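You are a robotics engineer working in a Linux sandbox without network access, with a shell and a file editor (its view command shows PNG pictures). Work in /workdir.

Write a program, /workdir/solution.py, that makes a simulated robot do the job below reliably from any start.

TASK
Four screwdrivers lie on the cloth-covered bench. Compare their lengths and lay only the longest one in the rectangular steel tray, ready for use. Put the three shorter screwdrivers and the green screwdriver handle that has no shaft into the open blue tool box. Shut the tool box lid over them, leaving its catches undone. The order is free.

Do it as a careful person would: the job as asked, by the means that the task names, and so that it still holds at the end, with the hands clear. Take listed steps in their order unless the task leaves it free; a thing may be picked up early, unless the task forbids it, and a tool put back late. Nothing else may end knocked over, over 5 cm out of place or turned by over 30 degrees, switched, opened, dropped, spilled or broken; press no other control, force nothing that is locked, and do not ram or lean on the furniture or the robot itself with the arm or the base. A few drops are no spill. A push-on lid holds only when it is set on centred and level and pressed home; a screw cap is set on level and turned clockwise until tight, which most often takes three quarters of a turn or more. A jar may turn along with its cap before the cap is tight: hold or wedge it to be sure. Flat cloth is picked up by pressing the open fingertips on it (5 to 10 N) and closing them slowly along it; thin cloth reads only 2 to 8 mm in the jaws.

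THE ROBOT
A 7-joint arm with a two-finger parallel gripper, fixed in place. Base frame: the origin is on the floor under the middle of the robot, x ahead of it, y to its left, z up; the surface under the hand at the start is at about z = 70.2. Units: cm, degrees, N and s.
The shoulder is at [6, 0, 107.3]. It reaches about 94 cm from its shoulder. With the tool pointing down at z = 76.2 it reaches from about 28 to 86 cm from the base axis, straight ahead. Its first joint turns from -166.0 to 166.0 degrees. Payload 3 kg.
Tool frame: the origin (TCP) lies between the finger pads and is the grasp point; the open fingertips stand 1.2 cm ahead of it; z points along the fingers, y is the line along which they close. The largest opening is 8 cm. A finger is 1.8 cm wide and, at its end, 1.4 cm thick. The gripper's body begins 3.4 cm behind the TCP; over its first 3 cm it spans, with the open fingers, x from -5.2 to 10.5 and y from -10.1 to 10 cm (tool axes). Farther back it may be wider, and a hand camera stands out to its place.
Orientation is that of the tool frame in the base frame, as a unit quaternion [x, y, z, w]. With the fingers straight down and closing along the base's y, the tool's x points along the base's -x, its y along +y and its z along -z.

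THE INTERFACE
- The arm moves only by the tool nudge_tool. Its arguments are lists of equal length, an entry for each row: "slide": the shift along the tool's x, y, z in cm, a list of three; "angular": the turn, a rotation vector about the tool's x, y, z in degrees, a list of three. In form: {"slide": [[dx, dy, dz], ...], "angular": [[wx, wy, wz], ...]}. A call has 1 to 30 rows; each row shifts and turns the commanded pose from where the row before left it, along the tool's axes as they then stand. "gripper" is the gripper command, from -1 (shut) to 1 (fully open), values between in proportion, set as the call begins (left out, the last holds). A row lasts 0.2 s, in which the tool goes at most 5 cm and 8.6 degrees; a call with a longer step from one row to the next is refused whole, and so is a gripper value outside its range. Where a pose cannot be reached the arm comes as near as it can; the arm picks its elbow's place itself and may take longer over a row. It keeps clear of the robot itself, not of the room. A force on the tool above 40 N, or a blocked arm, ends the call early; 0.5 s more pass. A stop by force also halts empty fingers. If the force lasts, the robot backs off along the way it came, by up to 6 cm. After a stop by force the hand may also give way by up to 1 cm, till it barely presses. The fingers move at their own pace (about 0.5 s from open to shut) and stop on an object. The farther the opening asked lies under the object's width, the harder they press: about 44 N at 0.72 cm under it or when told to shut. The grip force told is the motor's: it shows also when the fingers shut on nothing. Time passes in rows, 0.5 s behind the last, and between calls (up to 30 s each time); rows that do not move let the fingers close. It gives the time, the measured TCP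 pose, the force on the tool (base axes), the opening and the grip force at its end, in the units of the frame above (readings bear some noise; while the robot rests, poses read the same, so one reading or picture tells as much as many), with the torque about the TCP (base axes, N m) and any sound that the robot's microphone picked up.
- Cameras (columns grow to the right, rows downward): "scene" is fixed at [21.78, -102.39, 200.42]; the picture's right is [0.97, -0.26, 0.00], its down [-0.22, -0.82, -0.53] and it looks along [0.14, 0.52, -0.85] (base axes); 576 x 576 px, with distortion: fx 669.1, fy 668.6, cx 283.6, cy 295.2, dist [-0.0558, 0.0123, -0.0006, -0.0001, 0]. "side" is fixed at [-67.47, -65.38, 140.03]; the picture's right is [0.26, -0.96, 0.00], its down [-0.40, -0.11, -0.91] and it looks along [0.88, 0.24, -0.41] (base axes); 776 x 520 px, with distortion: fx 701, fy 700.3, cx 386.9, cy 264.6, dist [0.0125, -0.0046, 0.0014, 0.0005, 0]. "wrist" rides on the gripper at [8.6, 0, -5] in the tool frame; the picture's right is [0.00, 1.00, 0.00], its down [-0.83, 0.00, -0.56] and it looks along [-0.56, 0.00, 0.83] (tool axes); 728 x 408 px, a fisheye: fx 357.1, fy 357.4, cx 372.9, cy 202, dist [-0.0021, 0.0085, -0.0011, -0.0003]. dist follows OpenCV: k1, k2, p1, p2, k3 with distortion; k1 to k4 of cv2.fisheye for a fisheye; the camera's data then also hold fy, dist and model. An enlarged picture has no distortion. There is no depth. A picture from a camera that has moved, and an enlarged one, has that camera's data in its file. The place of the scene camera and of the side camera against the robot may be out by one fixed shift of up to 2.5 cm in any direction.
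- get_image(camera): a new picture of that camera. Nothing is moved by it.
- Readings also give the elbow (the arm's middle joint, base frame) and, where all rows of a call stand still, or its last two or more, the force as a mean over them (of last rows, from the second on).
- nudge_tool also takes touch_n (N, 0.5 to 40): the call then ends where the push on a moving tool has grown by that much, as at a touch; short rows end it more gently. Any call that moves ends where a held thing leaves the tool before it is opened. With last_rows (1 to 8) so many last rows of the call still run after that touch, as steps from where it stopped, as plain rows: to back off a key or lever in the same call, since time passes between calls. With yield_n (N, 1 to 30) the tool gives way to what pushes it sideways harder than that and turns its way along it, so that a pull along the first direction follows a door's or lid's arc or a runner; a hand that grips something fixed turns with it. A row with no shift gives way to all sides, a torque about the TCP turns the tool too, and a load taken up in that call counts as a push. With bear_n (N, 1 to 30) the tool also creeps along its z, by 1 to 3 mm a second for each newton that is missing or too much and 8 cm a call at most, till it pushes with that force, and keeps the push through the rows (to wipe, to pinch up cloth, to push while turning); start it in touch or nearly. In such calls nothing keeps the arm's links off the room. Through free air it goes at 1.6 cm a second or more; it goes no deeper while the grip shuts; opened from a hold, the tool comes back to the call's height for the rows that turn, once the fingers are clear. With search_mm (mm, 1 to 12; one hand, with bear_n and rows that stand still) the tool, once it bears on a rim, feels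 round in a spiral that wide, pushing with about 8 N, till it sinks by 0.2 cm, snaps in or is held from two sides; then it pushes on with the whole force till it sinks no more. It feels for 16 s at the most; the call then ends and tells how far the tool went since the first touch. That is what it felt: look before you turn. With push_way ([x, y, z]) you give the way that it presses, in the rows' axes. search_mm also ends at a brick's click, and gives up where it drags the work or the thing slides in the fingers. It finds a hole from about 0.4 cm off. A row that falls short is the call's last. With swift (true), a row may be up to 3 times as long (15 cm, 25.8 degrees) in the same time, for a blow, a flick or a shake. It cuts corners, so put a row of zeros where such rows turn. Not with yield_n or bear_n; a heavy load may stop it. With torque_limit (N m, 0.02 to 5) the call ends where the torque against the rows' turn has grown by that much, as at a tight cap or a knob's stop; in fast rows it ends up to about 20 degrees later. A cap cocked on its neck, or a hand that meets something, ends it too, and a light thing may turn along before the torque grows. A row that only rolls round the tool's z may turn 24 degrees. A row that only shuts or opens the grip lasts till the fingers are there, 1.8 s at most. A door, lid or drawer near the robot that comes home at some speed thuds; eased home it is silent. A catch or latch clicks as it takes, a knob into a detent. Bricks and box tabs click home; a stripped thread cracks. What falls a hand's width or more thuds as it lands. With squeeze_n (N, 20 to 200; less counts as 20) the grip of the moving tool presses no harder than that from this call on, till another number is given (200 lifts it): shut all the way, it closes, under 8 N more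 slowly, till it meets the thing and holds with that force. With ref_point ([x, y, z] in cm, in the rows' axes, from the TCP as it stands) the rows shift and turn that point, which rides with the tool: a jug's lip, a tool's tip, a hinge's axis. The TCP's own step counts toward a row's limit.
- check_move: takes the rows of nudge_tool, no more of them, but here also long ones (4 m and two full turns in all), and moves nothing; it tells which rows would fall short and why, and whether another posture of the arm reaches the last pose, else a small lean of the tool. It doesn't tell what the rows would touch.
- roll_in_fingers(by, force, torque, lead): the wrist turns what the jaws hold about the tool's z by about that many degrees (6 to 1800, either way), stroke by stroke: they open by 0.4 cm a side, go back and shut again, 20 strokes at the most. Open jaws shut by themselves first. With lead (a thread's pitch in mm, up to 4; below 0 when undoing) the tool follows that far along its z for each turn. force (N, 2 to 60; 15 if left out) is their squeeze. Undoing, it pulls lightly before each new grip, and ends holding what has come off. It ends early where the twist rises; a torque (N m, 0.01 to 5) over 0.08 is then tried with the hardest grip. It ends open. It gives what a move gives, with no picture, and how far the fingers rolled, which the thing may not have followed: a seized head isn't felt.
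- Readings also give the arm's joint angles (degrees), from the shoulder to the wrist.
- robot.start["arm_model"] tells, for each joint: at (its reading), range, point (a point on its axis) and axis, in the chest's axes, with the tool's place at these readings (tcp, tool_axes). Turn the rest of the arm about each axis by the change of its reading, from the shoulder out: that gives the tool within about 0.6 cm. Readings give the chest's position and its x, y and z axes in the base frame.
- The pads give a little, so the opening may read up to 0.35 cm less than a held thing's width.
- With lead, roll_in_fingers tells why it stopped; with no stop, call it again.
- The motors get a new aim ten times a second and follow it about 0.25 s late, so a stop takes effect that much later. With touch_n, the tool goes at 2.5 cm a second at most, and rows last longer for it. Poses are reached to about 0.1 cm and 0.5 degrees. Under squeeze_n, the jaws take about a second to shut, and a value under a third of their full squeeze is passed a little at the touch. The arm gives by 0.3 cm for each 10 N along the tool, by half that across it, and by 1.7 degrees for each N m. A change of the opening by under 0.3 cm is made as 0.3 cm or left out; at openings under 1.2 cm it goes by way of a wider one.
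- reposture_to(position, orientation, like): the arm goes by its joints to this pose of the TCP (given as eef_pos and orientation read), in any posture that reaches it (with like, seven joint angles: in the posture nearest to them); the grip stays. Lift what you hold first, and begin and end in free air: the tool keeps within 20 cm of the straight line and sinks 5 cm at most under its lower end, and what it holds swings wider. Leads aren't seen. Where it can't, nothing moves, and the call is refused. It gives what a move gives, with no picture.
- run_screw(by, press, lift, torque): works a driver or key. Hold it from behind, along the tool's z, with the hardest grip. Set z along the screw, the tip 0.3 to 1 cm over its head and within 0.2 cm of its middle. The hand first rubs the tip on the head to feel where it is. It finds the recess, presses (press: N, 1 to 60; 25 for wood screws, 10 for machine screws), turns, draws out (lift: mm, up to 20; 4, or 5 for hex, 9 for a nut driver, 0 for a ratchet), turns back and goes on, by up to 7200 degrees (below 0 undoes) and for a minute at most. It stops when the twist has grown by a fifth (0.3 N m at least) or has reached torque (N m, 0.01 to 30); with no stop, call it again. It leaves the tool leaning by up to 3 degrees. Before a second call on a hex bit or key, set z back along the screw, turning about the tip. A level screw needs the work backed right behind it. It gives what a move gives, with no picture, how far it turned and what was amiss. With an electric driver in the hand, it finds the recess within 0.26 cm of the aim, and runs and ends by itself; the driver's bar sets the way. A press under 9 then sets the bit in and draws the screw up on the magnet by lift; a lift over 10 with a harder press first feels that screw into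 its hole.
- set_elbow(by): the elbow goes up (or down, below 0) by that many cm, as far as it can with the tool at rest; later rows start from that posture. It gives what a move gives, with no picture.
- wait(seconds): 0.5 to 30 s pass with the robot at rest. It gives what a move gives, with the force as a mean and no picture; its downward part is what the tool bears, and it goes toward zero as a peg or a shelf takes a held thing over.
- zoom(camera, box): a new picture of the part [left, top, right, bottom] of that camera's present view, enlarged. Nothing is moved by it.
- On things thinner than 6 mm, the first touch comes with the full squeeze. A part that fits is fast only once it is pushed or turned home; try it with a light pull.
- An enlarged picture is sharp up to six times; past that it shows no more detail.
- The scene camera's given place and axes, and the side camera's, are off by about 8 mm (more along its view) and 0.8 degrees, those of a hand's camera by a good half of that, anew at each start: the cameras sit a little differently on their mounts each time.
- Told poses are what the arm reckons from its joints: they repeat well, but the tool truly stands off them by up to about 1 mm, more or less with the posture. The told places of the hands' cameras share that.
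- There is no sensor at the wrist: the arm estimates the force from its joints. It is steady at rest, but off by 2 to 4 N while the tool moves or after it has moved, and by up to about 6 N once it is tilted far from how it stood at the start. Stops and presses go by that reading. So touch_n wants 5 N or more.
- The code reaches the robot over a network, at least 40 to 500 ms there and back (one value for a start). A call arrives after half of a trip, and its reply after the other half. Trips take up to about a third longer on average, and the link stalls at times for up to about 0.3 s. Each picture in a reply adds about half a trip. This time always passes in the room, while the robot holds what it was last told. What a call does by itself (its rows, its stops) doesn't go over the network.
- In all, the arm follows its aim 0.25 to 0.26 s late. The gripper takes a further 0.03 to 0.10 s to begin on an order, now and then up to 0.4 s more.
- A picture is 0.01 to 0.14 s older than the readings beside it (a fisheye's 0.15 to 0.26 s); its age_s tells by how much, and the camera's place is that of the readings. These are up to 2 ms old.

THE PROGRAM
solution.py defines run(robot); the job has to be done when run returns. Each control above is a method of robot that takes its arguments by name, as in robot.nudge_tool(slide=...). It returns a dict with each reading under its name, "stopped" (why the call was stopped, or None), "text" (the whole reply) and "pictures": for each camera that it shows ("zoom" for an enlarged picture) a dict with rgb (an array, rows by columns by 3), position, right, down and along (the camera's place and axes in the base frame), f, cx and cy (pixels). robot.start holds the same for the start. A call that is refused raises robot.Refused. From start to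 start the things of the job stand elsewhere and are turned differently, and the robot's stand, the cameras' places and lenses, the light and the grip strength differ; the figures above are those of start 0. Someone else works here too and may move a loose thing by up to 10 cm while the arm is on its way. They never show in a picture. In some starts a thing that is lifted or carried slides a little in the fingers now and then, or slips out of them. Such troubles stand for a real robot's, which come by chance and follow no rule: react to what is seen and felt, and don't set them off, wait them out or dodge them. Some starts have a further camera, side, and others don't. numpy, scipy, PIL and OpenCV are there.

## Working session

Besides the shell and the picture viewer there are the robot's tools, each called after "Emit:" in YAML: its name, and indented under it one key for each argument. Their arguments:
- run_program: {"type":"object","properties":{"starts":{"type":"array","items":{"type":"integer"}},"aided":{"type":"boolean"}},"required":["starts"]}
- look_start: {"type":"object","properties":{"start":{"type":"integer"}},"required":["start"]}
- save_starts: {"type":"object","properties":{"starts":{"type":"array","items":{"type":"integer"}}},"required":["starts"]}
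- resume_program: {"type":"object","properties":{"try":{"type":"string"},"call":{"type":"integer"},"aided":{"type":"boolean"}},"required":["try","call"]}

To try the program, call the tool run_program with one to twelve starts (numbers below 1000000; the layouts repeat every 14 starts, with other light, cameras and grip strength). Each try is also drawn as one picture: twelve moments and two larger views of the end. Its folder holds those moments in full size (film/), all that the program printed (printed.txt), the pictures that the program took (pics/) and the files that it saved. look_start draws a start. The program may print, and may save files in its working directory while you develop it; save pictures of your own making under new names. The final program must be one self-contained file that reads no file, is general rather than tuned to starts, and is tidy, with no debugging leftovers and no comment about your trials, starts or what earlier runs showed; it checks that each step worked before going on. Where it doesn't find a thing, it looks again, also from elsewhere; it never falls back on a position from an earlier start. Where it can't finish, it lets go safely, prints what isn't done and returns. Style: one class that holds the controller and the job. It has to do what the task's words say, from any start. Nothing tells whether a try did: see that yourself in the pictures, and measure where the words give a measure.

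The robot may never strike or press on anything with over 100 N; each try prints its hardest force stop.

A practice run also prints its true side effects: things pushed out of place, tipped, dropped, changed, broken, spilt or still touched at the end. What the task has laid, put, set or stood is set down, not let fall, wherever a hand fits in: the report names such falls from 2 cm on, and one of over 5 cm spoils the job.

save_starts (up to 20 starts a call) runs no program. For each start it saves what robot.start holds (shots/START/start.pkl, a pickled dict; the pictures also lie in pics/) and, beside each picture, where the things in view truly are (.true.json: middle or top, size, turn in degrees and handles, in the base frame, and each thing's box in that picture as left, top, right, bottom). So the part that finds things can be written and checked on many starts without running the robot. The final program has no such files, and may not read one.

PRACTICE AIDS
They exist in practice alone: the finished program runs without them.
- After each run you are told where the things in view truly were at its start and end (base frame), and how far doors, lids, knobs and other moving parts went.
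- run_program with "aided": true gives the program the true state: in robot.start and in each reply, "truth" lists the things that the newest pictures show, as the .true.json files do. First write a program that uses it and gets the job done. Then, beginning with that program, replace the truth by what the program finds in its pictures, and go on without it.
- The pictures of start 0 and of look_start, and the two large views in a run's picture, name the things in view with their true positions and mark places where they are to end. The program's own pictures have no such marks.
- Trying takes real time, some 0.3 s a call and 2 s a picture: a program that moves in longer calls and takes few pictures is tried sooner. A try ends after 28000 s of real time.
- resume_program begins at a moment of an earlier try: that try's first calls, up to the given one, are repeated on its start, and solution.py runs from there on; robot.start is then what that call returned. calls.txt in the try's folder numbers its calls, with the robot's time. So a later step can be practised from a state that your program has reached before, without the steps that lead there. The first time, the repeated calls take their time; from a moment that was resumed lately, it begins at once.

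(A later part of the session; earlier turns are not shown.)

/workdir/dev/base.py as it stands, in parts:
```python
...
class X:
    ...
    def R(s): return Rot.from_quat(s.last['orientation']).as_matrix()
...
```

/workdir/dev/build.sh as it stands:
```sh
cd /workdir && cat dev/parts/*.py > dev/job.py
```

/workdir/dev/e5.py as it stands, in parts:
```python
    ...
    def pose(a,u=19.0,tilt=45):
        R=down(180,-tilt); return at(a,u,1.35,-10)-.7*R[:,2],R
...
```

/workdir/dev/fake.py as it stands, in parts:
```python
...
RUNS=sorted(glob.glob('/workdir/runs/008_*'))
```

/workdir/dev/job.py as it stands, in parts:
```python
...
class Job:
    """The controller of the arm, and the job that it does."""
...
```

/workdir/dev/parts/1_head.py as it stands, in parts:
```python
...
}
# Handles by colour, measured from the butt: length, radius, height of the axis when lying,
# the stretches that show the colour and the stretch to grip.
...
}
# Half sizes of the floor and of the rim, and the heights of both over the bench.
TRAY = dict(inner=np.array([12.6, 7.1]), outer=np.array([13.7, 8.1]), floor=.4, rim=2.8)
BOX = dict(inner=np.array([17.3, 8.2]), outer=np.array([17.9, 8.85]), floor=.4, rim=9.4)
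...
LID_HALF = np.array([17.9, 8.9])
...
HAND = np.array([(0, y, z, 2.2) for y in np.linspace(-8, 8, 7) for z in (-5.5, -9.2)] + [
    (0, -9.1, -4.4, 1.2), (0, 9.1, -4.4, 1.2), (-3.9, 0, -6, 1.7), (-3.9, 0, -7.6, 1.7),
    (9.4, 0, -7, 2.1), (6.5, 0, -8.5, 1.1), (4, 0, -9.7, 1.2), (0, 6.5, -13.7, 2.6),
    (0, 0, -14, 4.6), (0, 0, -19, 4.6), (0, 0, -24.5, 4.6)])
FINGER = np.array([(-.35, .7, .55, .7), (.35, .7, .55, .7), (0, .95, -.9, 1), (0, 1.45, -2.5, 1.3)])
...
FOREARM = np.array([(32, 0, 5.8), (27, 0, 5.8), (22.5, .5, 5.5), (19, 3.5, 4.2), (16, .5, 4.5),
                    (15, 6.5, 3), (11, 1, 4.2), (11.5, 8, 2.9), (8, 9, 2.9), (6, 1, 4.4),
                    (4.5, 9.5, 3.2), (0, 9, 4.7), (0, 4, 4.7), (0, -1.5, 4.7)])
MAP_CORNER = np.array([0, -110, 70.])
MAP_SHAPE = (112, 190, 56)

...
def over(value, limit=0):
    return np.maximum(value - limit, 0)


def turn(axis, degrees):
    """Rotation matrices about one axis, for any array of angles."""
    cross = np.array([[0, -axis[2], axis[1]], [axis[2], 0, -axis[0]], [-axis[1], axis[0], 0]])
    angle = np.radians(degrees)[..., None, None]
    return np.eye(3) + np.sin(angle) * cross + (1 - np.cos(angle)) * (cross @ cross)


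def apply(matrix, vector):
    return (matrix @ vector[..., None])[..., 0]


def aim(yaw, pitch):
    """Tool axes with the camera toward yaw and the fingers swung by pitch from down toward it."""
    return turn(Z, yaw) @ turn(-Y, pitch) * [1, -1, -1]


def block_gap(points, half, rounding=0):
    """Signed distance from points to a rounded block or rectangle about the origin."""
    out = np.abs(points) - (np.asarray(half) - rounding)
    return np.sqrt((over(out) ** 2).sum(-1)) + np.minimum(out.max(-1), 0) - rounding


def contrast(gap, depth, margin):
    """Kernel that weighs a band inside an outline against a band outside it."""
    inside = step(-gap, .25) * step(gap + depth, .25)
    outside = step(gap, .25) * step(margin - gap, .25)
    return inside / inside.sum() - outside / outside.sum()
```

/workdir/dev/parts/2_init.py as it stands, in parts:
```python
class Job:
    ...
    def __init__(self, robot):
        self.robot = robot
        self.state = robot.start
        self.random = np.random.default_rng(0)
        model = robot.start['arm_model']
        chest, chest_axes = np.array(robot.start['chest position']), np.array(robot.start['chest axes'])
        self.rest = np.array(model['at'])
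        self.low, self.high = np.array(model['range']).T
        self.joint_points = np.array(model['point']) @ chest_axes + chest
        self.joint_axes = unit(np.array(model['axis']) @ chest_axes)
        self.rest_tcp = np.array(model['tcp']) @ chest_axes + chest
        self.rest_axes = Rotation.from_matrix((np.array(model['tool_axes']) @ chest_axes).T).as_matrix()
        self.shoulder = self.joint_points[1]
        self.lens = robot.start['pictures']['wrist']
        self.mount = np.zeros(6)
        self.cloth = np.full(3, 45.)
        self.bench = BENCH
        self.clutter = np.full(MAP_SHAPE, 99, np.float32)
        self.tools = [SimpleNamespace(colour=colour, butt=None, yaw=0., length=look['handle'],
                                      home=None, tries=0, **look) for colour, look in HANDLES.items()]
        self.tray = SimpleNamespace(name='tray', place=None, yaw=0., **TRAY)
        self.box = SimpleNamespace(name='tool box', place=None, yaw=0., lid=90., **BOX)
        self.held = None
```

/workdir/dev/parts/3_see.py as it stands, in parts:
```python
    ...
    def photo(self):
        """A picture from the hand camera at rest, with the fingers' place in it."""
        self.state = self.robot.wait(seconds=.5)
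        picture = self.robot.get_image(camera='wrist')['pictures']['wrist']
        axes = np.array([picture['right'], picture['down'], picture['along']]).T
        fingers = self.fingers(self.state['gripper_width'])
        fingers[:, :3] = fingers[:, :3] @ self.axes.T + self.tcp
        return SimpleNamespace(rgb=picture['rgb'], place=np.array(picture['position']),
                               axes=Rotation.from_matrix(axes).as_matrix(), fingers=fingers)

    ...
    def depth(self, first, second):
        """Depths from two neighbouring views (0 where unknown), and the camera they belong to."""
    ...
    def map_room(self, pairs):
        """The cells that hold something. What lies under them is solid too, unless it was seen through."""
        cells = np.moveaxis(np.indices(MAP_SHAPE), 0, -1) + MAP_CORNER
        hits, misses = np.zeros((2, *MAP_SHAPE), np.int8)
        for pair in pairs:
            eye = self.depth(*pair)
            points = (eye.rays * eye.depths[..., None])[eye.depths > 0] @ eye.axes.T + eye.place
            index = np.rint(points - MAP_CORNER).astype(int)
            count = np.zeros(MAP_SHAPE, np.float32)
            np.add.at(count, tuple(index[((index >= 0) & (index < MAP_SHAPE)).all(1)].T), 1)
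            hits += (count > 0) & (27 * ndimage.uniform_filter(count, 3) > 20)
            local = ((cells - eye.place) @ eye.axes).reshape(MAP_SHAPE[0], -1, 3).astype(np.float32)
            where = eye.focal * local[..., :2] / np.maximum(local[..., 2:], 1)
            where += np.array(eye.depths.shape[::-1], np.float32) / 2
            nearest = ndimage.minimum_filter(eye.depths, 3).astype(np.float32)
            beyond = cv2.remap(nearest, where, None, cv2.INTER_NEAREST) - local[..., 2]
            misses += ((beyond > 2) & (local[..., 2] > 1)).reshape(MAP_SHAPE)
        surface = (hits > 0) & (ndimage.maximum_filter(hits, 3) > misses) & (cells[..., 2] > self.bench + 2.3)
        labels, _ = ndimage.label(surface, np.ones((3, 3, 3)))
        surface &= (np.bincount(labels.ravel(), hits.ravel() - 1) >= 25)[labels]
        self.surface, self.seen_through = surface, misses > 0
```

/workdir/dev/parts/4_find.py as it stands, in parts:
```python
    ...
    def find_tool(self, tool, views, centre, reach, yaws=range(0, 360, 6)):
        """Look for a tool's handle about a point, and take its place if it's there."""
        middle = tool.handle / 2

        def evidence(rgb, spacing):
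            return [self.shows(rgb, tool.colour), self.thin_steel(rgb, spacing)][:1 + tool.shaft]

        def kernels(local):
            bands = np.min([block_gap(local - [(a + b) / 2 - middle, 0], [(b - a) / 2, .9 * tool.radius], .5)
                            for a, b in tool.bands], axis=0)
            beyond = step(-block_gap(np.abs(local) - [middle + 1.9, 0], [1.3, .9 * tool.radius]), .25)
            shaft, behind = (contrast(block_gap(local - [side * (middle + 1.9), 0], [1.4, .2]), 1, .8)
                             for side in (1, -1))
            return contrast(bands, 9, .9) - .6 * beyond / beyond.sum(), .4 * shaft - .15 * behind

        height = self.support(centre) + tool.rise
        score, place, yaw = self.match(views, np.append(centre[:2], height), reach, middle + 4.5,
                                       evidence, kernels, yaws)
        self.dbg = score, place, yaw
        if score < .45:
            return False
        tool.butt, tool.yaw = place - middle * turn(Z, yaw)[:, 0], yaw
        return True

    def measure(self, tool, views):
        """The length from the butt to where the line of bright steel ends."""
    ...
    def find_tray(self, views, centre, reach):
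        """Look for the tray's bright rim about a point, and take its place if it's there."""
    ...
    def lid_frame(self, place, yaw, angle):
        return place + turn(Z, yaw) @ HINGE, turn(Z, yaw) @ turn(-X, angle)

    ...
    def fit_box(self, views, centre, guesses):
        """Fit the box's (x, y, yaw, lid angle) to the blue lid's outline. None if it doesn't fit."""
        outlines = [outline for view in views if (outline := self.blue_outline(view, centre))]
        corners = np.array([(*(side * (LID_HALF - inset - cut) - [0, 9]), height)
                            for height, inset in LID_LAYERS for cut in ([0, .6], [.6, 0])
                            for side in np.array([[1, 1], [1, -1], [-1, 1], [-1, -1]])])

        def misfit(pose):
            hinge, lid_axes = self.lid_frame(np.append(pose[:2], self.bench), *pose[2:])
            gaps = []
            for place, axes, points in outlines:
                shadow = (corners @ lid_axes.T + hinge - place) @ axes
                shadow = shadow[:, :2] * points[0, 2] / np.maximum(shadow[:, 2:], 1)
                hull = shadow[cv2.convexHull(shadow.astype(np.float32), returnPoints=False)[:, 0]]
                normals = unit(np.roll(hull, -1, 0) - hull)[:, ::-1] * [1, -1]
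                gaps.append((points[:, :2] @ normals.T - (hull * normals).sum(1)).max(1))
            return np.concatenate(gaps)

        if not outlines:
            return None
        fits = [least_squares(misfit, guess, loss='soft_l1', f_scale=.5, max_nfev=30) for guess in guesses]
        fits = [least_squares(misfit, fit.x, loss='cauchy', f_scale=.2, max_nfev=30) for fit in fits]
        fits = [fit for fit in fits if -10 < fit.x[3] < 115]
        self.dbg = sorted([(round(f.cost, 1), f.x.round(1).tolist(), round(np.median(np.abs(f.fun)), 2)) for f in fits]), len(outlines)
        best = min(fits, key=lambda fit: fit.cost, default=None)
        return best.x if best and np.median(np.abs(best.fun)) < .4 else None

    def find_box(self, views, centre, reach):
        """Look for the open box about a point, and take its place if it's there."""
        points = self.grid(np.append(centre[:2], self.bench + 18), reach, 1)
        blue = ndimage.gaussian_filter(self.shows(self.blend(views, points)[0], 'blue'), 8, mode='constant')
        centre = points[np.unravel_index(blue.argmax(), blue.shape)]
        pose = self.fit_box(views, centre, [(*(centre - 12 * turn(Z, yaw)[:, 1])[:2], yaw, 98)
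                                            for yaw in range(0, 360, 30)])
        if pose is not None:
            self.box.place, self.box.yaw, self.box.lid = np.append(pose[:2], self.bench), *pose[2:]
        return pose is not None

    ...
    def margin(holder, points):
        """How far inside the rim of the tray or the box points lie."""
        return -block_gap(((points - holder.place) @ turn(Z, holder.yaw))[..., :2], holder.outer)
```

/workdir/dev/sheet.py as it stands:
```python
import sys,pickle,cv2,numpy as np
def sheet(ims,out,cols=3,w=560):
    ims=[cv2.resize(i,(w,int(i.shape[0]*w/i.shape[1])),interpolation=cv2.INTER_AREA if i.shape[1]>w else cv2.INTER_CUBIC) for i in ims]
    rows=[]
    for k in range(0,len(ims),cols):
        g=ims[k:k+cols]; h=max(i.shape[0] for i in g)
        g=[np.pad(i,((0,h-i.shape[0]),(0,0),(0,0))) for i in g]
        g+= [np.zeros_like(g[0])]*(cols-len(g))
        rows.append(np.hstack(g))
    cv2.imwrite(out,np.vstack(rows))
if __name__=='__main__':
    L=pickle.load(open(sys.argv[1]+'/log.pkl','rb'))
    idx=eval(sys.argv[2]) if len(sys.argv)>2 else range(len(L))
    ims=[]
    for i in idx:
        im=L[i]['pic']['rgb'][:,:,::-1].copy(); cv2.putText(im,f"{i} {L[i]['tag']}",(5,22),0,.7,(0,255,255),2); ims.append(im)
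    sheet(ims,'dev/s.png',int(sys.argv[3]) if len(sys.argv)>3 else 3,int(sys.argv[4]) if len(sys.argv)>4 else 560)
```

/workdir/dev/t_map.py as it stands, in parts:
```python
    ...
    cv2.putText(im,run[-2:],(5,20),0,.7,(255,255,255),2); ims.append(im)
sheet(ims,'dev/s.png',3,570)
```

```bash
cd /workdir && python3 - <<'E'
p='dev/parts/1_head.py'; s=open(p).read()
a=s.index("# Handles by colour"); b=s.index("# Half sizes of the floor")
s=s[:a]+'''# Handles by colour, measured from the butt: length, radius, height of the axis when lying, the
# stretches that show the colour, the stretch to grip, and the least score that counts as found.
HANDLES = {
    'yellow': dict(handle=11, radius=1.45, rise=1.25, bands=[(0, 11)], grip=(4, 5.8), sure=.6),
    'brown': dict(handle=7.2, radius=.8, rise=.7, bands=[(0, 7.2)], grip=(2.2, 4), sure=.78),
    'red': dict(handle=6.7, radius=1.05, rise=.9, bands=[(0, 6.7)], grip=(2, 3.4), sure=.72),
    'green': dict(handle=9.2, radius=1.25, rise=1.05, bands=[(0, 9.2)], grip=(4, 5.2), sure=.42),
    'blue': dict(handle=5.3, radius=1.8, rise=1.65, bands=[(0, 1.3), (4.1, 5.3)], grip=(2.3, 3), sure=.48),
}
'''+s[b:]
s=s.replace("MAP_SHAPE = (112, 190, 56)","MAP_SHAPE = (112, 190, 70)")
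s=s.replace('''def contrast(''','''def balls_in(origin, axes, balls):
    """Balls given in a frame, taken into the frame that holds it."""
    centres = balls[..., :3] @ axes.swapaxes(-1, -2) + origin[..., None, :]
    return np.concatenate([centres, np.broadcast_to(balls[..., 3:], (*centres.shape[:-1], 1))], -1)


def contrast(''')
open(p,'w').write(s)
p='dev/parts/2_init.py'; s=open(p).read()
s=s.replace("        self.clutter = np.full(MAP_SHAPE, 99, np.float32)\n","        self.surface = self.seen_through = np.zeros(MAP_SHAPE, bool)\n        self.clutter = self.field = np.full(MAP_SHAPE, 20, np.float32)\n")
s=s.replace('''        self.tools = [SimpleNamespace(colour=colour, butt=None, yaw=0., length=look['handle'],
                                      home=None, tries=0, **look) for colour, look in HANDLES.items()]''','''        self.tools = [SimpleNamespace(colour=colour, shaft=colour != 'green', butt=None, yaw=0.,
                                      length=look['handle'], home=None, tries=0, **look)
                      for colour, look in HANDLES.items()]''')
open(p,'w').write(s)
p='dev/parts/4_find.py'; s=open(p).read()
s=s.replace('''        if score < .45:
            return False
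        tool.butt''','''        if score < tool.sure:
            return False
        tool.butt''')
s=s.replace('''        best = min(fits, key=lambda fit: fit.cost, default=None)''','''        best = min(fits, key=lambda fit: fit.cost * (1.5 - self.rim_support(fit.x)), default=None)''')
s=s.replace('''    def find_box(''','''    def rim_support(self, pose):
        """How much of the box's front rim at this pose the depth map bears out, from 0 to 1."""
        rim = np.linspace([-17, -8.8, BOX['rim'] - 1], [17, -8.8, BOX['rim'] - 1], 30)
        cells = rim @ turn(Z, pose[2]).T + [*pose[:2], self.bench] - MAP_CORNER
        return np.mean(ndimage.map_coordinates(self.surface.astype(np.float32), cells.T, order=1) > 0)

    def find_box(''')
open(p,'w').write(s)
p='dev/parts/3_see.py'; s=open(p).read()
s=s.replace('''        fingers = self.fingers(self.state['gripper_width'])
        fingers[:, :3] = fingers[:, :3] @ self.axes.T + self.tcp
''','''        fingers = balls_in(self.tcp, self.axes, self.gripping(self.state['gripper_width'], self.held))
''')
s=s.replace('"""The cells that hold something. What lies under them is solid too, unless it was seen through."""','"""Note the cells of the map in which a surface was seen, and those that were seen through."""')
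open(p,'w').write(s)
E
cat > dev/parts/5_plan.py <<'E'
    # ---- The arm and what is in its way ----

    def forward(self, joints):
        """The TCP, the tool's axes, and a point and the direction of each joint's axis."""
        axes, shift = np.broadcast_to(np.eye(3), (*joints.shape[:-1], 3, 3)), 0
        points, lines = [], []
        for point, line, angle in zip(self.joint_points, self.joint_axes, np.moveaxis(joints - self.rest, -1, 0)):
            points.append(axes @ point + shift)
            lines.append(axes @ line)
            axes = axes @ turn(line, angle)
            shift = points[-1] - axes @ point
        return axes @ self.rest_tcp + shift, axes @ self.rest_axes, np.stack(points, -2), np.stack(lines, -2)

    def inverse(self, tcp, axes, swivel):
        """Joint angles for tool poses with the third joint at swivel, and the cost of missing
        the pose or of nearing a joint's limit."""
        bearing = np.degrees(np.arctan2(tcp[..., 1] - self.shoulder[1], tcp[..., 0] - self.shoulder[0]))
        spin = (bearing - np.degrees(np.arctan2(-axes[..., 0, 1], axes[..., 1, 1])) + 225) % 360 - 225
        joints = np.stack(np.broadcast_arrays(bearing - .6 * swivel, 30., swivel, 90., 0., 55., spin), -1)
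        low, high = np.maximum(self.low + 2, [-180] * 3 + [30] + [-360] * 3), self.high - 2
        free = [0, 1, 3, 4, 5, 6]
        for _ in range(9):
            at, facing, points, lines = self.forward(joints)
            error = np.concatenate([tcp - at, 10 * np.cross(facing, axes, axis=-2).sum(-1)], -1)
            slopes = np.concatenate([np.cross(lines, at[..., None, :] - points), 20 * lines], -1)[..., free, :]
            change = np.linalg.solve(slopes @ slopes.swapaxes(-1, -2) + np.eye(6), slopes @ error[..., None])[..., 0]
            joints[..., free] += np.degrees(change) / np.maximum(np.abs(change).max(-1, keepdims=True) / .45, 1)
            joints = np.clip(joints, low, high)
        at, facing = self.forward(joints)[:2]
        miss = np.linalg.norm(tcp - at, axis=-1) + 14 * np.linalg.norm(facing - axes, axis=(-1, -2))
        tight = over(10 - np.minimum(joints - low, high - joints)) ** 2
        return joints, 150 * over(miss, .03) + .04 * tight.sum(-1) + (swivel / 40) ** 2

    @staticmethod
    def gripping(opening, grip=None):
        """Balls for the fingers and for what they hold, in the tool frame."""
        finger = FINGER + np.multiply.outer(opening, [0, .5, 0, 0])
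        balls = np.concatenate([finger, finger * [1, -1, 1, 1]])
        if grip is None:
            return balls
        return np.concatenate([np.broadcast_to(balls, (*grip.load.shape[:-2], *balls.shape)), grip.load], -2)

    @staticmethod
    def tool_balls(tool):
        """Balls for a tool, with x along it from the butt."""
        handle = np.linspace(tool.radius, tool.handle - tool.radius, 5)
        shaft = np.linspace(tool.handle + 1, max(tool.length, tool.handle + 4.3) - .3, 5 * tool.shaft)
        return np.array([(x, 0, 0, tool.radius) for x in handle] + [(x, 0, 0, .35) for x in shaft])

    def body(self, joints, tip):
        """Balls for the forearm, the hand and then the given ones at its tip, in the base frame."""
        tcp, axes, points, lines = self.forward(joints)
        forearm = balls_in(points[..., 4, :], np.stack([-lines[..., 4, :], lines[..., 5, :], 0 * tcp], -1),
                           np.insert(FOREARM, 2, 0, axis=1))
        return np.concatenate([forearm, balls_in(tcp, axes, HAND), balls_in(tcp, axes, tip)], -2)

    def gaps(self, balls):
        """How far balls are from all that stands on or about the bench."""
        cells = np.moveaxis(balls[..., :3] - MAP_CORNER, -1, 0)
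        return ndimage.map_coordinates(self.field, cells, order=1, mode='nearest') - balls[..., 3]

    def crowding(self, balls, room=1.):
        """The cost of an arm, as body gives it, coming close to things; more room may be asked."""
        gaps = self.gaps(balls)
        arm = len(FOREARM) + len(HAND)
        gaps[..., :arm] = np.minimum(gaps, balls[..., 2] - balls[..., 3] - self.bench)[..., :arm]
        wanted = np.full(gaps.shape[-1], 1.5)
        wanted[:len(FOREARM)], wanted[arm:arm + 2 * len(FINGER)] = 2.5, .9
        return .5 * (over(room * wanted - gaps) ** 2).sum(-1) + 100 * over(-gaps.min(-1))

    def lid_blocks(self, angle):
        """The lid's shell and its carrying handle, as (centre, axes, half sizes, rounding)."""
        hinge, axes = self.lid_frame(self.box.place, self.box.yaw, angle)
        return [(hinge + axes @ [0, -9, 1.2], axes, [*LID_HALF, 1.2], .3),
                (hinge + axes @ [0, -9, 3.2], axes, [*LID_HALF - .3, 2], 1.5),
                (hinge + axes @ [0, -9, 7.3], axes, [7, 1, 2.1], .8)]

    def blocks(self, tools, lid=True):
        """The tray's and the box's walls, the catches, the lid and these tools as blocks."""
        blocks = self.lid_blocks(self.box.lid) if lid else []
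        for holder in (self.tray, self.box):
            axes = turn(Z, holder.yaw)
            for across in np.array([[1, 0], [-1, 0], [0, 1], [0, -1]]):
                centre = np.append(across * (holder.outer - .2), holder.rim / 2)
                half = np.append(np.where(across, .2, holder.outer), holder.rim / 2)
                blocks.append((holder.place + axes @ centre, axes, half, 0))
        axes = turn(Z, self.box.yaw)
        blocks += [(self.box.place + axes @ [x, -11.5, 6.6], axes, [2.2, 2.8, .9], 0) for x in (-10, 10)]
        for tool in [tool for tool in tools if tool.butt is not None]:
            axes, length = turn(Z, tool.yaw), self.tool_balls(tool)[-1, 0] + .3
            blocks += [(tool.butt + axes[:, 0] * span / 2, axes, [span / 2, radius, radius], radius)
                       for span, radius in ((tool.handle, tool.radius), (length, .35))]
        return blocks

    @staticmethod
    def with_blocks(field, blocks):
        """A map of distances with these blocks drawn in."""
        field = field.copy()
        for centre, axes, half, rounding in blocks:
            reach = np.abs(axes) @ half + 11
            first, last = (np.clip(centre - MAP_CORNER + sign * reach, 0, MAP_SHAPE).astype(int) for sign in (-1, 1))
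            window = tuple(map(slice, first, last))
            cells = np.moveaxis(np.mgrid[window], 0, -1) + MAP_CORNER
            field[window] = np.minimum(field[window], block_gap((cells - centre) @ axes, half, rounding))
        return field

    def map_clutter(self):
        """Distances to all but the things of the job. What lies under a surface counts as solid
        unless it was seen through. The wall and its ledge stand right behind the box."""
        known = self.with_blocks(np.full(MAP_SHAPE, 20, np.float32), self.blocks(self.tools))
        cells = np.moveaxis(np.indices(MAP_SHAPE), 0, -1) + MAP_CORNER
        inside = (self.margin(self.box, cells) > 0) | (self.margin(self.tray, cells) > 1.5) & (cells[..., 2] < self.bench + 8)
        surface = self.surface & (known > 2) & ~inside
        labels, _ = ndimage.label(surface, np.ones((3, 3, 3)))
        surface &= (np.bincount(labels.ravel()) >= 15)[labels]
        under = np.maximum.accumulate(surface[..., ::-1], axis=2)[..., ::-1]
        solid = surface | under & ~self.seen_through & (known > 2)
        wall = max(centre[0] + np.abs(axes[0]) @ half for centre, axes, half, _ in self.blocks([]))
        self.clutter = self.with_blocks(ndimage.distance_transform_edt(~solid).astype(np.float32) - .6, [
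            (np.array([wall + 10, 0, 100]), np.eye(3), [10, 150, 60], 0),
            (np.array([wall + 10, 0, 150]), np.eye(3), [21, 150, 31], 0),
            (self.shoulder - [2, 0, 15], np.eye(3), [12, 11, 30], 8)])

    def update_field(self, without=None, lid=True):
        self.field = self.with_blocks(self.clutter, self.blocks([t for t in self.tools if t is not without], lid))

    # ---- Planning ----

    def optimise(self, cost, rounds, size=120, **bounds):
        """Differential evolution. cost takes arrays of trial values by name and gives their
        costs and the plans that they stand for; the best plan is returned."""
        low, high = np.array(list(bounds.values()), float).T

        def rate(trials):
            return cost(SimpleNamespace(**dict(zip(bounds, np.moveaxis(low + trials * (high - low), -1, 0)))))

        pool = self.random.random((12 * size, len(bounds)))
        costs = rate(pool)[0]
        keep = np.argsort(costs)[:size]
        pool, costs = pool[keep], costs[keep]
        for _ in range(rounds):
            leaders = pool[np.argsort(costs)[self.random.integers(size // 5, size=size)]]
            first, second = pool[self.random.integers(size, size=(2, size))]
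            stride = self.random.uniform(.3, .9, (size, 1))
            trials = np.clip(pool + stride * (leaders - pool + first - second), 0, 1)
            trials = np.where(self.random.random(pool.shape) < .8, trials, pool)
            rates = rate(trials)[0]
            pool[rates < costs], costs = trials[rates < costs], np.minimum(rates, costs)
        best, plan = rate(pool[costs.argmin()])
        return SimpleNamespace(cost=float(best), **plan)

    def make_grip(self, tool, flip, along, depth, pitch):
        """A grip across the handle, so far from the butt and so deep along the fingers, with the
        camera toward the tip or (flip) the butt. It holds the hand's pose in the tool's frame."""
        axes = aim(180 * flip, pitch)
        tcp = along[..., None] * X - depth[..., None] * axes[..., 2]
        back = axes.swapaxes(-1, -2)
        load = balls_in(-apply(back, tcp), back, self.tool_balls(tool))
        near = np.linalg.norm(load[..., None, :3] - HAND[:, :3], axis=-1) - load[..., 3:] - HAND[:, 3]
        cost = 30 * over(.5 - near.min((-1, -2))) + 12 * over(depth, .35) ** 2 + (pitch / 30) ** 2
        return SimpleNamespace(tool=tool, flip=flip, tcp=tcp, axes=axes, load=load, cost=cost)

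    def stance(self, grip, butt, axes, swivel, floor, opening):
        """The arm with its hand on a tool that lies so, and the cost of that and of the last
        stretch of the way there."""
        tcp, hand = butt + apply(axes, grip.tcp), axes @ grip.axes
        joints, cost = self.inverse(tcp, hand, swivel)
        lowest = tcp[..., 2] - np.abs(hand[..., 2, :]) @ [.9, opening / 2 + 1.4, 1.2]
        cost = cost + 100 * over(floor + .15 - lowest) + 30 * over(floor + .45 - lowest) ** 2
        near = tcp + 3 * axes[..., 2]
        return SimpleNamespace(tcp=tcp, axes=hand, near=near, joints=joints, swivel=swivel, butt=butt,
                               tool_axes=axes, opening=opening, cost=cost)

    def rate_pick(self, grip, trial):
        tool = grip.tool
        pick = self.stance(grip, tool.butt, turn(Z, tool.yaw) @ turn(X, trial.pick_roll), trial.pick_swivel,
                           tool.butt[2] - tool.rise, 2 * tool.radius + 1.6)
        balls = self.body(pick.joints, self.gripping(pick.opening))
        pick.cost += self.crowding(balls) + (trial.pick_roll / 12) ** 2
        balls[..., :3] += (pick.near - pick.tcp)[..., None, :]
        pick.cost += .5 * self.crowding(balls)
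        return pick

    def rate_put(self, grip, trial, slot):
        tool, holder = grip.tool, grip.tool.home
        outline = self.tool_balls(tool)
        ends = np.array([0, outline[-1, 0] + outline[-1, 3]])
        axes = turn(Z, trial.yaw + 180 * grip.flip) @ turn(Y, trial.slope) @ turn(X, trial.roll)
        fall = trial.drop + ends[1] / 2 * np.abs(axes[..., 2, 0])
        spot = np.stack([trial.x, trial.y, holder.floor + tool.rise + fall], -1)
        butt = holder.place + spot @ turn(Z, holder.yaw).T - ends[1] / 2 * axes[..., 0]
        put = self.stance(grip, butt, axes, trial.swivel, self.bench + holder.floor, 2 * tool.radius + .8)
        tips = (butt[..., None, :] + ends[:, None] * axes[..., None, :, 0] - holder.place) @ turn(Z, holder.yaw)
        spare = holder.inner - np.abs(tips[..., :2])
        put.cost += 100 * over(.3 - spare.min((-1, -2))) + .7 * (over(2.6 - spare) ** 2).sum((-1, -2))
        put.cost += 3 * fall + 6 * over(fall, 1.3) + 100 * over(fall, 4.2) + (trial.roll / 12) ** 2
        put.cost += .25 * (trial.x - slot) ** 2
        balls = self.body(put.joints, self.gripping(put.opening, grip))
        put.cost += self.crowding(balls)
        for height in range(0, int(holder.rim), 4):
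            lift = put.near - put.tcp + height * Z
            put.cost += .3 * self.crowding(balls + np.insert(lift, 3, 0, axis=-1)[..., None, :])
        put.fall = fall
        return put

    def plan_transfer(self, tool, slot, grip=None):
        """The grip, the pick and the set-down of a tool; only the set-down if the grip is given."""
        def cost(trial):
            plan = dict(grip=grip or self.make_grip(tool, flip, trial.along, trial.depth, trial.pitch))
            plan['put'] = self.rate_put(plan['grip'], trial, slot)
            if not grip:
                plan['pick'] = self.rate_pick(plan['grip'], trial)
            return sum(part.cost for part in plan.values()), plan

        bounds = dict(x=(-10, 10), y=(-3, 3), slope=(-30, 30), roll=(-25, 25), drop=(0, 4), swivel=(-70, 70))
        if not grip:
            bounds.update(along=tool.grip, depth=(-.2, .9), pitch=(-20, 45), pick_roll=(-25, 25),
                          pick_swivel=(-70, 70))
        plans = []
        for yaw in (-90, 90):
            for flip in (grip.flip,) if grip else (0, 1):
                plans.append(self.optimise(cost, 70, yaw=(yaw, yaw + 180), **bounds))
        self.dbg = [round(plan.cost, 1) for plan in plans]
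        return min(plans, key=lambda plan: plan.cost)

E
cat > dev/parts/6_move.py <<'E'
    # ---- Moving ----

    @property
    def tcp(self):
        return np.array(self.state['eef_pos'])

    @property
    def axes(self):
        return Rotation.from_quat(self.state['orientation']).as_matrix()

E
cat > dev/t_prep.py <<'E'
from fake import *
for run in RUNS:
    j,V,T=load(run); S=V[:18]
    j.map_room([(V[i],V[i+1]) for i in range(2,9)]+[(V[i+1],V[i]) for i in range(10,17)])
    ok=[j.find_box(S,np.array([60,-20,0]),(50,70))]; d=j.dbg[0]; ok.append(j.find_tray(S,np.array([50,-30,70.2]),(28,55)))
    for tool in j.tools:
        ok.append(j.find_tool(tool,S,np.array([42,-32,0]),(30,56))); 
        if tool.shaft: tool.length=j.measure(tool,S)
    print(run[-2:],ok,[round(float(t.length),1) for t in j.tools],[(float(x[0]),j.rim_support(np.array(x[1])).round(2).item()) for x in d][::3])
    j.robot=None; pickle.dump((j.__dict__,T),open('/tmp/job%s.pkl'%run[-2:],'wb'))
E
python3 dev/t_prep.py
```

```text
43 [True, True, True, True, True, True, True] [22.6, 14.0, 11.1, 9.2, 5.3] [(10.4, 1.0), (10.4, 1.0), (13.9, 0.0), (13.9, 0.0)]
44 [True, True, True, True, True, True, True] [22.8, 14.2, 11.2, 9.2, 8.4] [(7.3, 1.0), (7.3, 1.0), (15.7, 0.0), (15.9, 0.0)]
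45 [True, True, True, True, True, True, True] [22.8, 14.4, 11.1, 9.2, 5.3] [(9.5, 1.0), (9.5, 1.0), (13.1, 0.0), (13.1, 0.0)]
47 [True, True, True, True, True, True, True] [23.0, 14.2, 11.5, 9.2, 8.1] [(5.5, 1.0), (5.5, 1.0), (11.2, 0.0), (11.4, 0.0)]
48 [True, True, True, True, True, True, True] [22.9, 14.3, 11.1, 9.2, 5.3] [(9.5, 1.0), (9.5, 1.0), (13.0, 0.0), (13.0, 0.0)]
49 [True, True, True, True, True, True, True] [22.7, 14.2, 11.1, 9.2, 7.4] [(5.3, 0.8), (5.3, 0.8), (11.7, 0.0), (12.2, 0.0)]
50 [True, True, True, True, True, True, True] [22.9, 14.2, 11.4, 9.2, 7.5] [(8.6, 1.0), (8.6, 1.0), (16.6, 0.0), (16.6, 0.0)]
51 [True, True, True, True, True, True, True] [22.7, 14.2, 10.9, 9.2, 8.9] [(23.8, 0.73), (23.8, 0.73), (29.9, 0.0), (29.9, 0.0)]
52 [True, True, True, True, True, True, True] [22.9, 14.2, 11.0, 9.2, 7.7] [(8.7, 1.0), (8.7, 1.0), (12.9, 0.0), (12.9, 0.0)]
54 [True, True, True, True, True, True, True] [22.8, 14.2, 11.1, 9.2, 8.6] [(8.4, 1.0), (8.4, 1.0), (12.2, 0.0), (12.2, 0.0)]
```

```bash
cd /workdir && cat >> dev/fake.py <<'E'
def saved(n):
    d,T=pickle.load(open('/tmp/job%s.pkl'%n,'rb')); j=Job.__new__(Job); j.__dict__.update(d); return j,T
def f(*a): print(*[np.round(np.float64(x),1).tolist() if isinstance(x,(float,np.floating,np.ndarray)) else x for x in a],flush=True)
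def ang(R):
    yaw=np.degrees(np.arctan2(R[1,0],R[0,0])); return np.array([yaw,np.degrees(np.arcsin(R[2,0])),np.degrees(np.arctan2(-R[2,1],-R[2,2]))])
E
cat > dev/t_plan.py <<'E'
from fake import *
for n in sys.argv[1:]:
    j,T=saved(n); t=time.time(); j.map_clutter(); f('==',n,int(n)%14,time.time()-t,j.box.place,j.box.yaw)
    slots=iter([6.6,2.2,-2.2,-6.6]); left=np.sign(turn(Z,j.box.yaw)[1,0])
    for tool in j.tools:
        tool.home=j.tray if tool.colour=='yellow' else j.box
        t=time.time(); j.update_field(tool); p=j.plan_transfer(tool,0 if tool.home is j.tray else left*next(slots))
        gp=j.gaps(j.body(p.pick.joints,j.gripping(p.pick.opening))); gq=j.gaps(j.body(p.put.joints,j.gripping(p.put.opening,p.grip)))
        c=(p.put.butt+p.put.tool_axes[:,0]*tool.length/2-tool.home.place)@turn(Z,tool.home.yaw)
        f(tool.colour,j.dbg,'g',p.grip.cost,p.grip.flip,'| pick',p.pick.cost,ang(p.pick.axes),p.pick.joints[[2,3]],gp.min(),int(gp.argmin()),'| put',p.put.cost,c[:2],ang(p.put.axes),p.put.fall,p.put.joints[[2,3]],gq.min(),int(gq.argmin()),'t',time.time()-t)
        tool.butt=p.put.butt.copy(); tool.butt[2]=70.6+tool.rise; tool.yaw=ang(p.put.tool_axes)[0]
E
OMP_NUM_THREADS=1 python3 dev/t_plan.py 43 51 54 > /tmp/a.txt 2>&1 & OMP_NUM_THREADS=1 python3 dev/t_plan.py 48 49 52 > /tmp/b.txt 2>&1; wait; cat /tmp/a.txt /tmp/b.txt
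```

```text
== 43 1 1.1 [83.9, -4.1, 70.2] 269.8
yellow [0.2, 0.6, 0.2, 0.2] g 0.0 0 | pick 0.0 [-129.0, 0.0, -0.0] [-0.0, 141.6] 3.7 28 | put 0.2 [-0.0, -0.0] [-168.8, 0.0, 0.0] 0.0 [-0.6, 72.3] 1.3 42 t 10.5
brown [9.6, 17.7, 10.3, 7.2] g 2.4 1 | pick 0.7 [99.0, 0.0, -0.0] [-1.5, 125.3] 1.2 42 | put 4.1 [-6.5, -0.0] [-163.1, 3.9, -8.0] 0.5 [-7.4, 59.9] 0.9 26 t 11.2
red [5.6, 9.6, 5.9, 2.8] g 1.1 1 | pick 0.3 [137.0, 0.0, 0.0] [-0.2, 138.3] 1.4 29 | put 1.5 [-1.7, -0.2] [-168.6, 2.8, -6.2] 0.3 [-2.6, 62.7] 0.8 33 t 11.1
green [4.1, 3.8, 2.8, 2.8] g 0.5 1 | pick 0.1 [180.0, 0.1, 0.0] [-0.2, 105.0] 5.6 14 | put 2.2 [3.5, -1.5] [-178.6, 0.6, 0.0] 0.0 [0.9, 59.5] 0.2 33 t 10.5
blue [3.9, 3.9, 4.9, 2.5] g 0.1 1 | pick 0.0 [95.0, 4.6, -0.4] [-2.4, 45.5] 12.8 29 | put 2.5 [8.5, 0.1] [-141.2, 8.0, 6.9] 0.3 [-2.3, 38.9] 0.1 32 t 10.9
== 51 9 1.4 [80.1, 9.3, 70.2] 94.3
yellow [0.7, 0.5, 1.0, 0.5] g 0.2 1 | pick 0.0 [85.0, 4.8, -0.0] [-7.1, 157.2] 4.8 29 | put 0.3 [0.0, -0.0] [-25.2, 4.8, -0.1] 0.0 [-2.6, 112.9] 1.7 42 t 10.1
brown [16.2, 26.7, 24.7, 14.5] g 3.5 1 | pick 0.8 [-100.0, 6.3, -0.1] [7.3, 138.7] 3.2 14 | put 10.1 [5.6, -0.7] [143.2, 17.0, 4.0] 1.3 [-1.6, 43.7] 0.0 9 t 10.1
red [13.0, 15.4, 14.7, 10.1] g 2.0 1 | pick 0.2 [-19.0, 1.9, -0.1] [16.5, 144.9] 2.1 42 | put 8.0 [2.1, -0.7] [145.5, 15.4, 5.8] 1.3 [-6.2, 44.9] 0.3 9 t 10.9
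green [14.5, 15.5, 10.2, 10.3] g 1.2 0 | pick 0.0 [168.0, 5.8, 0.0] [-1.7, 102.0] 12.8 11 | put 9.0 [-2.4, 1.3] [147.5, 18.0, 2.5] 1.2 [-6.7, 43.2] 0.2 6 t 10.9
blue [8.7, 12.8, 8.6, 7.2] g 0.2 1 | pick 0.1 [67.1, 2.8, -2.0] [-1.2, 116.8] 2.8 35 | put 7.0 [-7.4, 0.4] [149.1, 18.4, 1.9] 1.3 [-7.2, 45.1] 0.5 39 t 10.7
== 54 12 0.9 [83.9, -0.1, 70.2] 269.8
yellow [0.4, 0.8, 0.4, 0.4] g 0.0 0 | pick 0.0 [84.0, -0.0, 0.2] [0.1, 137.1] 5.4 29 | put 0.3 [0.0, -0.0] [-113.1, -0.0, -0.2] 0.0 [-1.3, 109.6] 1.6 46 t 10.0
brown [9.2, 11.9, 9.3, 8.2] g 2.4 1 | pick 0.8 [-40.0, 0.0, 0.0] [3.9, 113.8] 3.8 28 | put 5.1 [-6.1, -0.0] [-160.3, 4.3, -12.0] 0.5 [6.1, 55.4] 0.7 32 t 10.3
red [4.6, 7.6, 6.2, 3.0] g 1.1 1 | pick 0.3 [-92.0, 0.2, -0.0] [0.6, 141.3] 2.0 28 | put 1.6 [-1.2, -0.1] [-168.1, 2.6, -5.1] 0.2 [9.5, 63.8] 0.7 40 t 11.1
green [3.9, 3.6, 3.2, 3.2] g 0.5 0 | pick 0.0 [117.0, 0.1, 0.0] [-0.5, 108.7] 2.1 29 | put 2.6 [3.9, -1.5] [-179.0, 0.4, 0.0] 0.0 [0.0, 61.0] 0.1 33 t 10.7
blue [13.9, 7.6, 14.4, 9.7] g 2.5 1 | pick 2.9 [-34.4, 26.9, -7.9] [41.0, 42.0] 13.7 32 | put 2.1 [8.5, 0.2] [-27.2, 27.1, -6.7] 0.0 [-3.2, 70.4] 0.6 56 t 10.8
== 48 6 1.2 [83.8, 5.2, 70.2] 269.9
yellow [0.5, 1.4, 0.5, 0.5] g 0.1 0 | pick 0.0 [-110.0, -3.4, 0.0] [-5.2, 153.3] 6.9 14 | put 0.4 [0.0, -0.0] [-156.7, -3.4, -0.0] 0.0 [0.8, 94.5] 1.7 42 t 10.4
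brown [9.8, 12.4, 9.5, 7.9] g 2.4 1 | pick 0.7 [-90.0, 0.1, 0.0] [0.9, 133.5] 2.4 28 | put 4.7 [-6.2, 0.0] [-160.8, 3.9, -9.6] 0.5 [-0.3, 56.1] 0.7 32 t 10.6
red [4.8, 8.5, 5.8, 4.7] g 1.5 1 | pick 1.3 [15.0, 4.1, 0.0] [12.8, 141.3] 0.3 32 | put 2.0 [-1.0, -0.6] [-178.7, 5.9, -2.6] 0.2 [3.0, 53.9] 0.6 32 t 10.9
green [3.5, 3.2, 3.0, 3.0] g 0.5 1 | pick 0.1 [-99.0, 0.3, -0.0] [-0.0, 62.1] 5.3 28 | put 2.4 [3.7, -1.5] [-175.7, 0.6, -0.0] 0.0 [-0.3, 61.9] 0.2 33 t 9.4
blue [114.5, 158.0, 118.4, 154.0] g 5.0 0 | pick 104.3 [-83.5, 32.5, 22.5] [-0.6, 99.9] -0.3 14 | put 5.2 [7.5, 0.1] [-23.4, 20.4, -2.0] 1.2 [1.0, 78.5] 0.8 43 t 10.6
== 49 7 1.1 [81.1, 18.9, 70.2] 270.1
yellow [0.4, 0.6, 0.4, 0.5] g 0.1 0 | pick 0.0 [-122.0, 3.5, 0.0] [6.1, 154.3] 4.4 11 | put 0.3 [-0.0, -0.0] [-116.4, 3.5, 0.2] 0.0 [-0.9, 121.7] 1.3 46 t 10.3
brown [7.8, 9.9, 8.0, 7.8] g 2.8 0 | pick 0.7 [82.0, -0.1, -0.0] [-3.0, 145.6] 0.4 42 | put 4.4 [-5.9, 0.2] [29.9, -2.2, 7.6] 0.3 [8.4, 53.2] 0.1 32 t 9.8
red [12.8, 105.6, 12.1, 109.5] g 3.4 0 | pick 2.1 [-180.0, -16.1, 0.1] [13.0, 142.8] 0.4 30 | put 6.5 [-0.1, 1.4] [156.8, -9.6, 1.6] 0.9 [12.7, 46.0] 0.1 32 t 11.1
green [3.0, 2.8, 2.6, 2.6] g 0.5 1 | pick 0.1 [-71.0, 0.0, -0.0] [-0.0, 94.9] 10.6 14 | put 2.0 [2.9, -1.8] [167.2, 0.4, -0.1] 0.0 [-0.3, 68.4] 0.1 33 t 10.0
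blue [2.6, 1.3, 3.3, 1.9] g 0.3 1 | pick 0.0 [152.5, 15.9, -1.7] [-1.1, 101.9] 1.4 38 | put 0.9 [8.0, -0.3] [-34.9, 15.9, -3.0] 0.0 [-1.5, 71.6] 0.7 45 t 10.3
== 52 10 0.9 [84.0, -7.9, 70.2] 270.2
yellow [0.5, 0.4, 0.5, 0.5] g 0.0 1 | pick 0.0 [90.0, 0.5, -0.0] [-4.4, 148.7] 4.6 29 | put 0.4 [-0.0, 0.0] [71.4, 0.5, 0.1] 0.0 [-0.0, 81.1] 1.3 46 t 9.0
brown [9.3, 12.8, 10.7, 8.0] g 2.4 1 | pick 0.8 [119.0, 0.6, -0.0] [-0.5, 119.7] 5.7 30 | put 4.9 [-6.1, -0.0] [158.3, 7.7, -5.3] 0.9 [5.6, 56.4] 0.7 32 t 10.7
red [5.1, 6.3, 7.3, 3.5] g 1.4 1 | pick 0.4 [-176.0, 3.7, 0.0] [0.9, 132.4] 6.6 31 | put 1.7 [-2.3, -0.2] [165.2, 7.6, -4.1] 0.4 [-4.8, 56.3] 0.7 39 t 10.5
green [11.9, 12.0, 17.4, 11.9] g 3.6 1 | pick 5.5 [-161.0, -0.0, 10.1] [-0.6, 32.7] 5.5 32 | put 2.7 [3.4, -2.1] [-160.8, 2.1, -3.8] 0.2 [6.1, 52.3] 0.2 32 t 9.9
blue [2.3, 6.3, 5.4, 3.8] g 0.3 0 | pick 0.0 [-14.2, 16.6, 0.7] [-4.2, 46.4] 21.3 11 | put 2.0 [8.2, 0.7] [-25.7, 16.4, -2.4] 0.0 [8.8, 65.4] 0.6 45 t 10.0
```

```bash
cd /workdir && cat > dev/t_slice.py <<'E'
from fake import *
j,T=saved(48); j.map_clutter(); ims=[]
L=pickle.load(open('runs/008_start48/log.pkl','rb'))
for z in (73,76,80,84,88,92):
    c=j.clutter[40:85,35:85,z-70]; im=cv2.applyColorMap(np.clip((c+1)*25,0,255).astype(np.uint8),cv2.COLORMAP_VIRIDIS); im[c<0]=(0,0,255); im[j.surface[40:85,35:85,z-70]]=(255,255,255)
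    im=cv2.resize(im,None,fx=10,fy=10,interpolation=0); t=j.tools[4]; a=(t.butt-[40,-75,0]+.5)*10; b=a+turn(Z,t.yaw)[:,0]*95
    cv2.line(im,(int(a[1]),int(a[0])),(int(b[1]),int(b[0])),(255,0,255),3); cv2.putText(im,str(z),(5,25),0,1,(0,0,0),2); ims.append(im)
for i in (26,15,16): ims.append((L[i]['pic']['rgb'][...,::-1]*1.4).clip(0,255).astype(np.uint8))
sheet(ims,'dev/s.png',3,520)
E
python3 dev/t_slice.py
```

```text
(no output)
```

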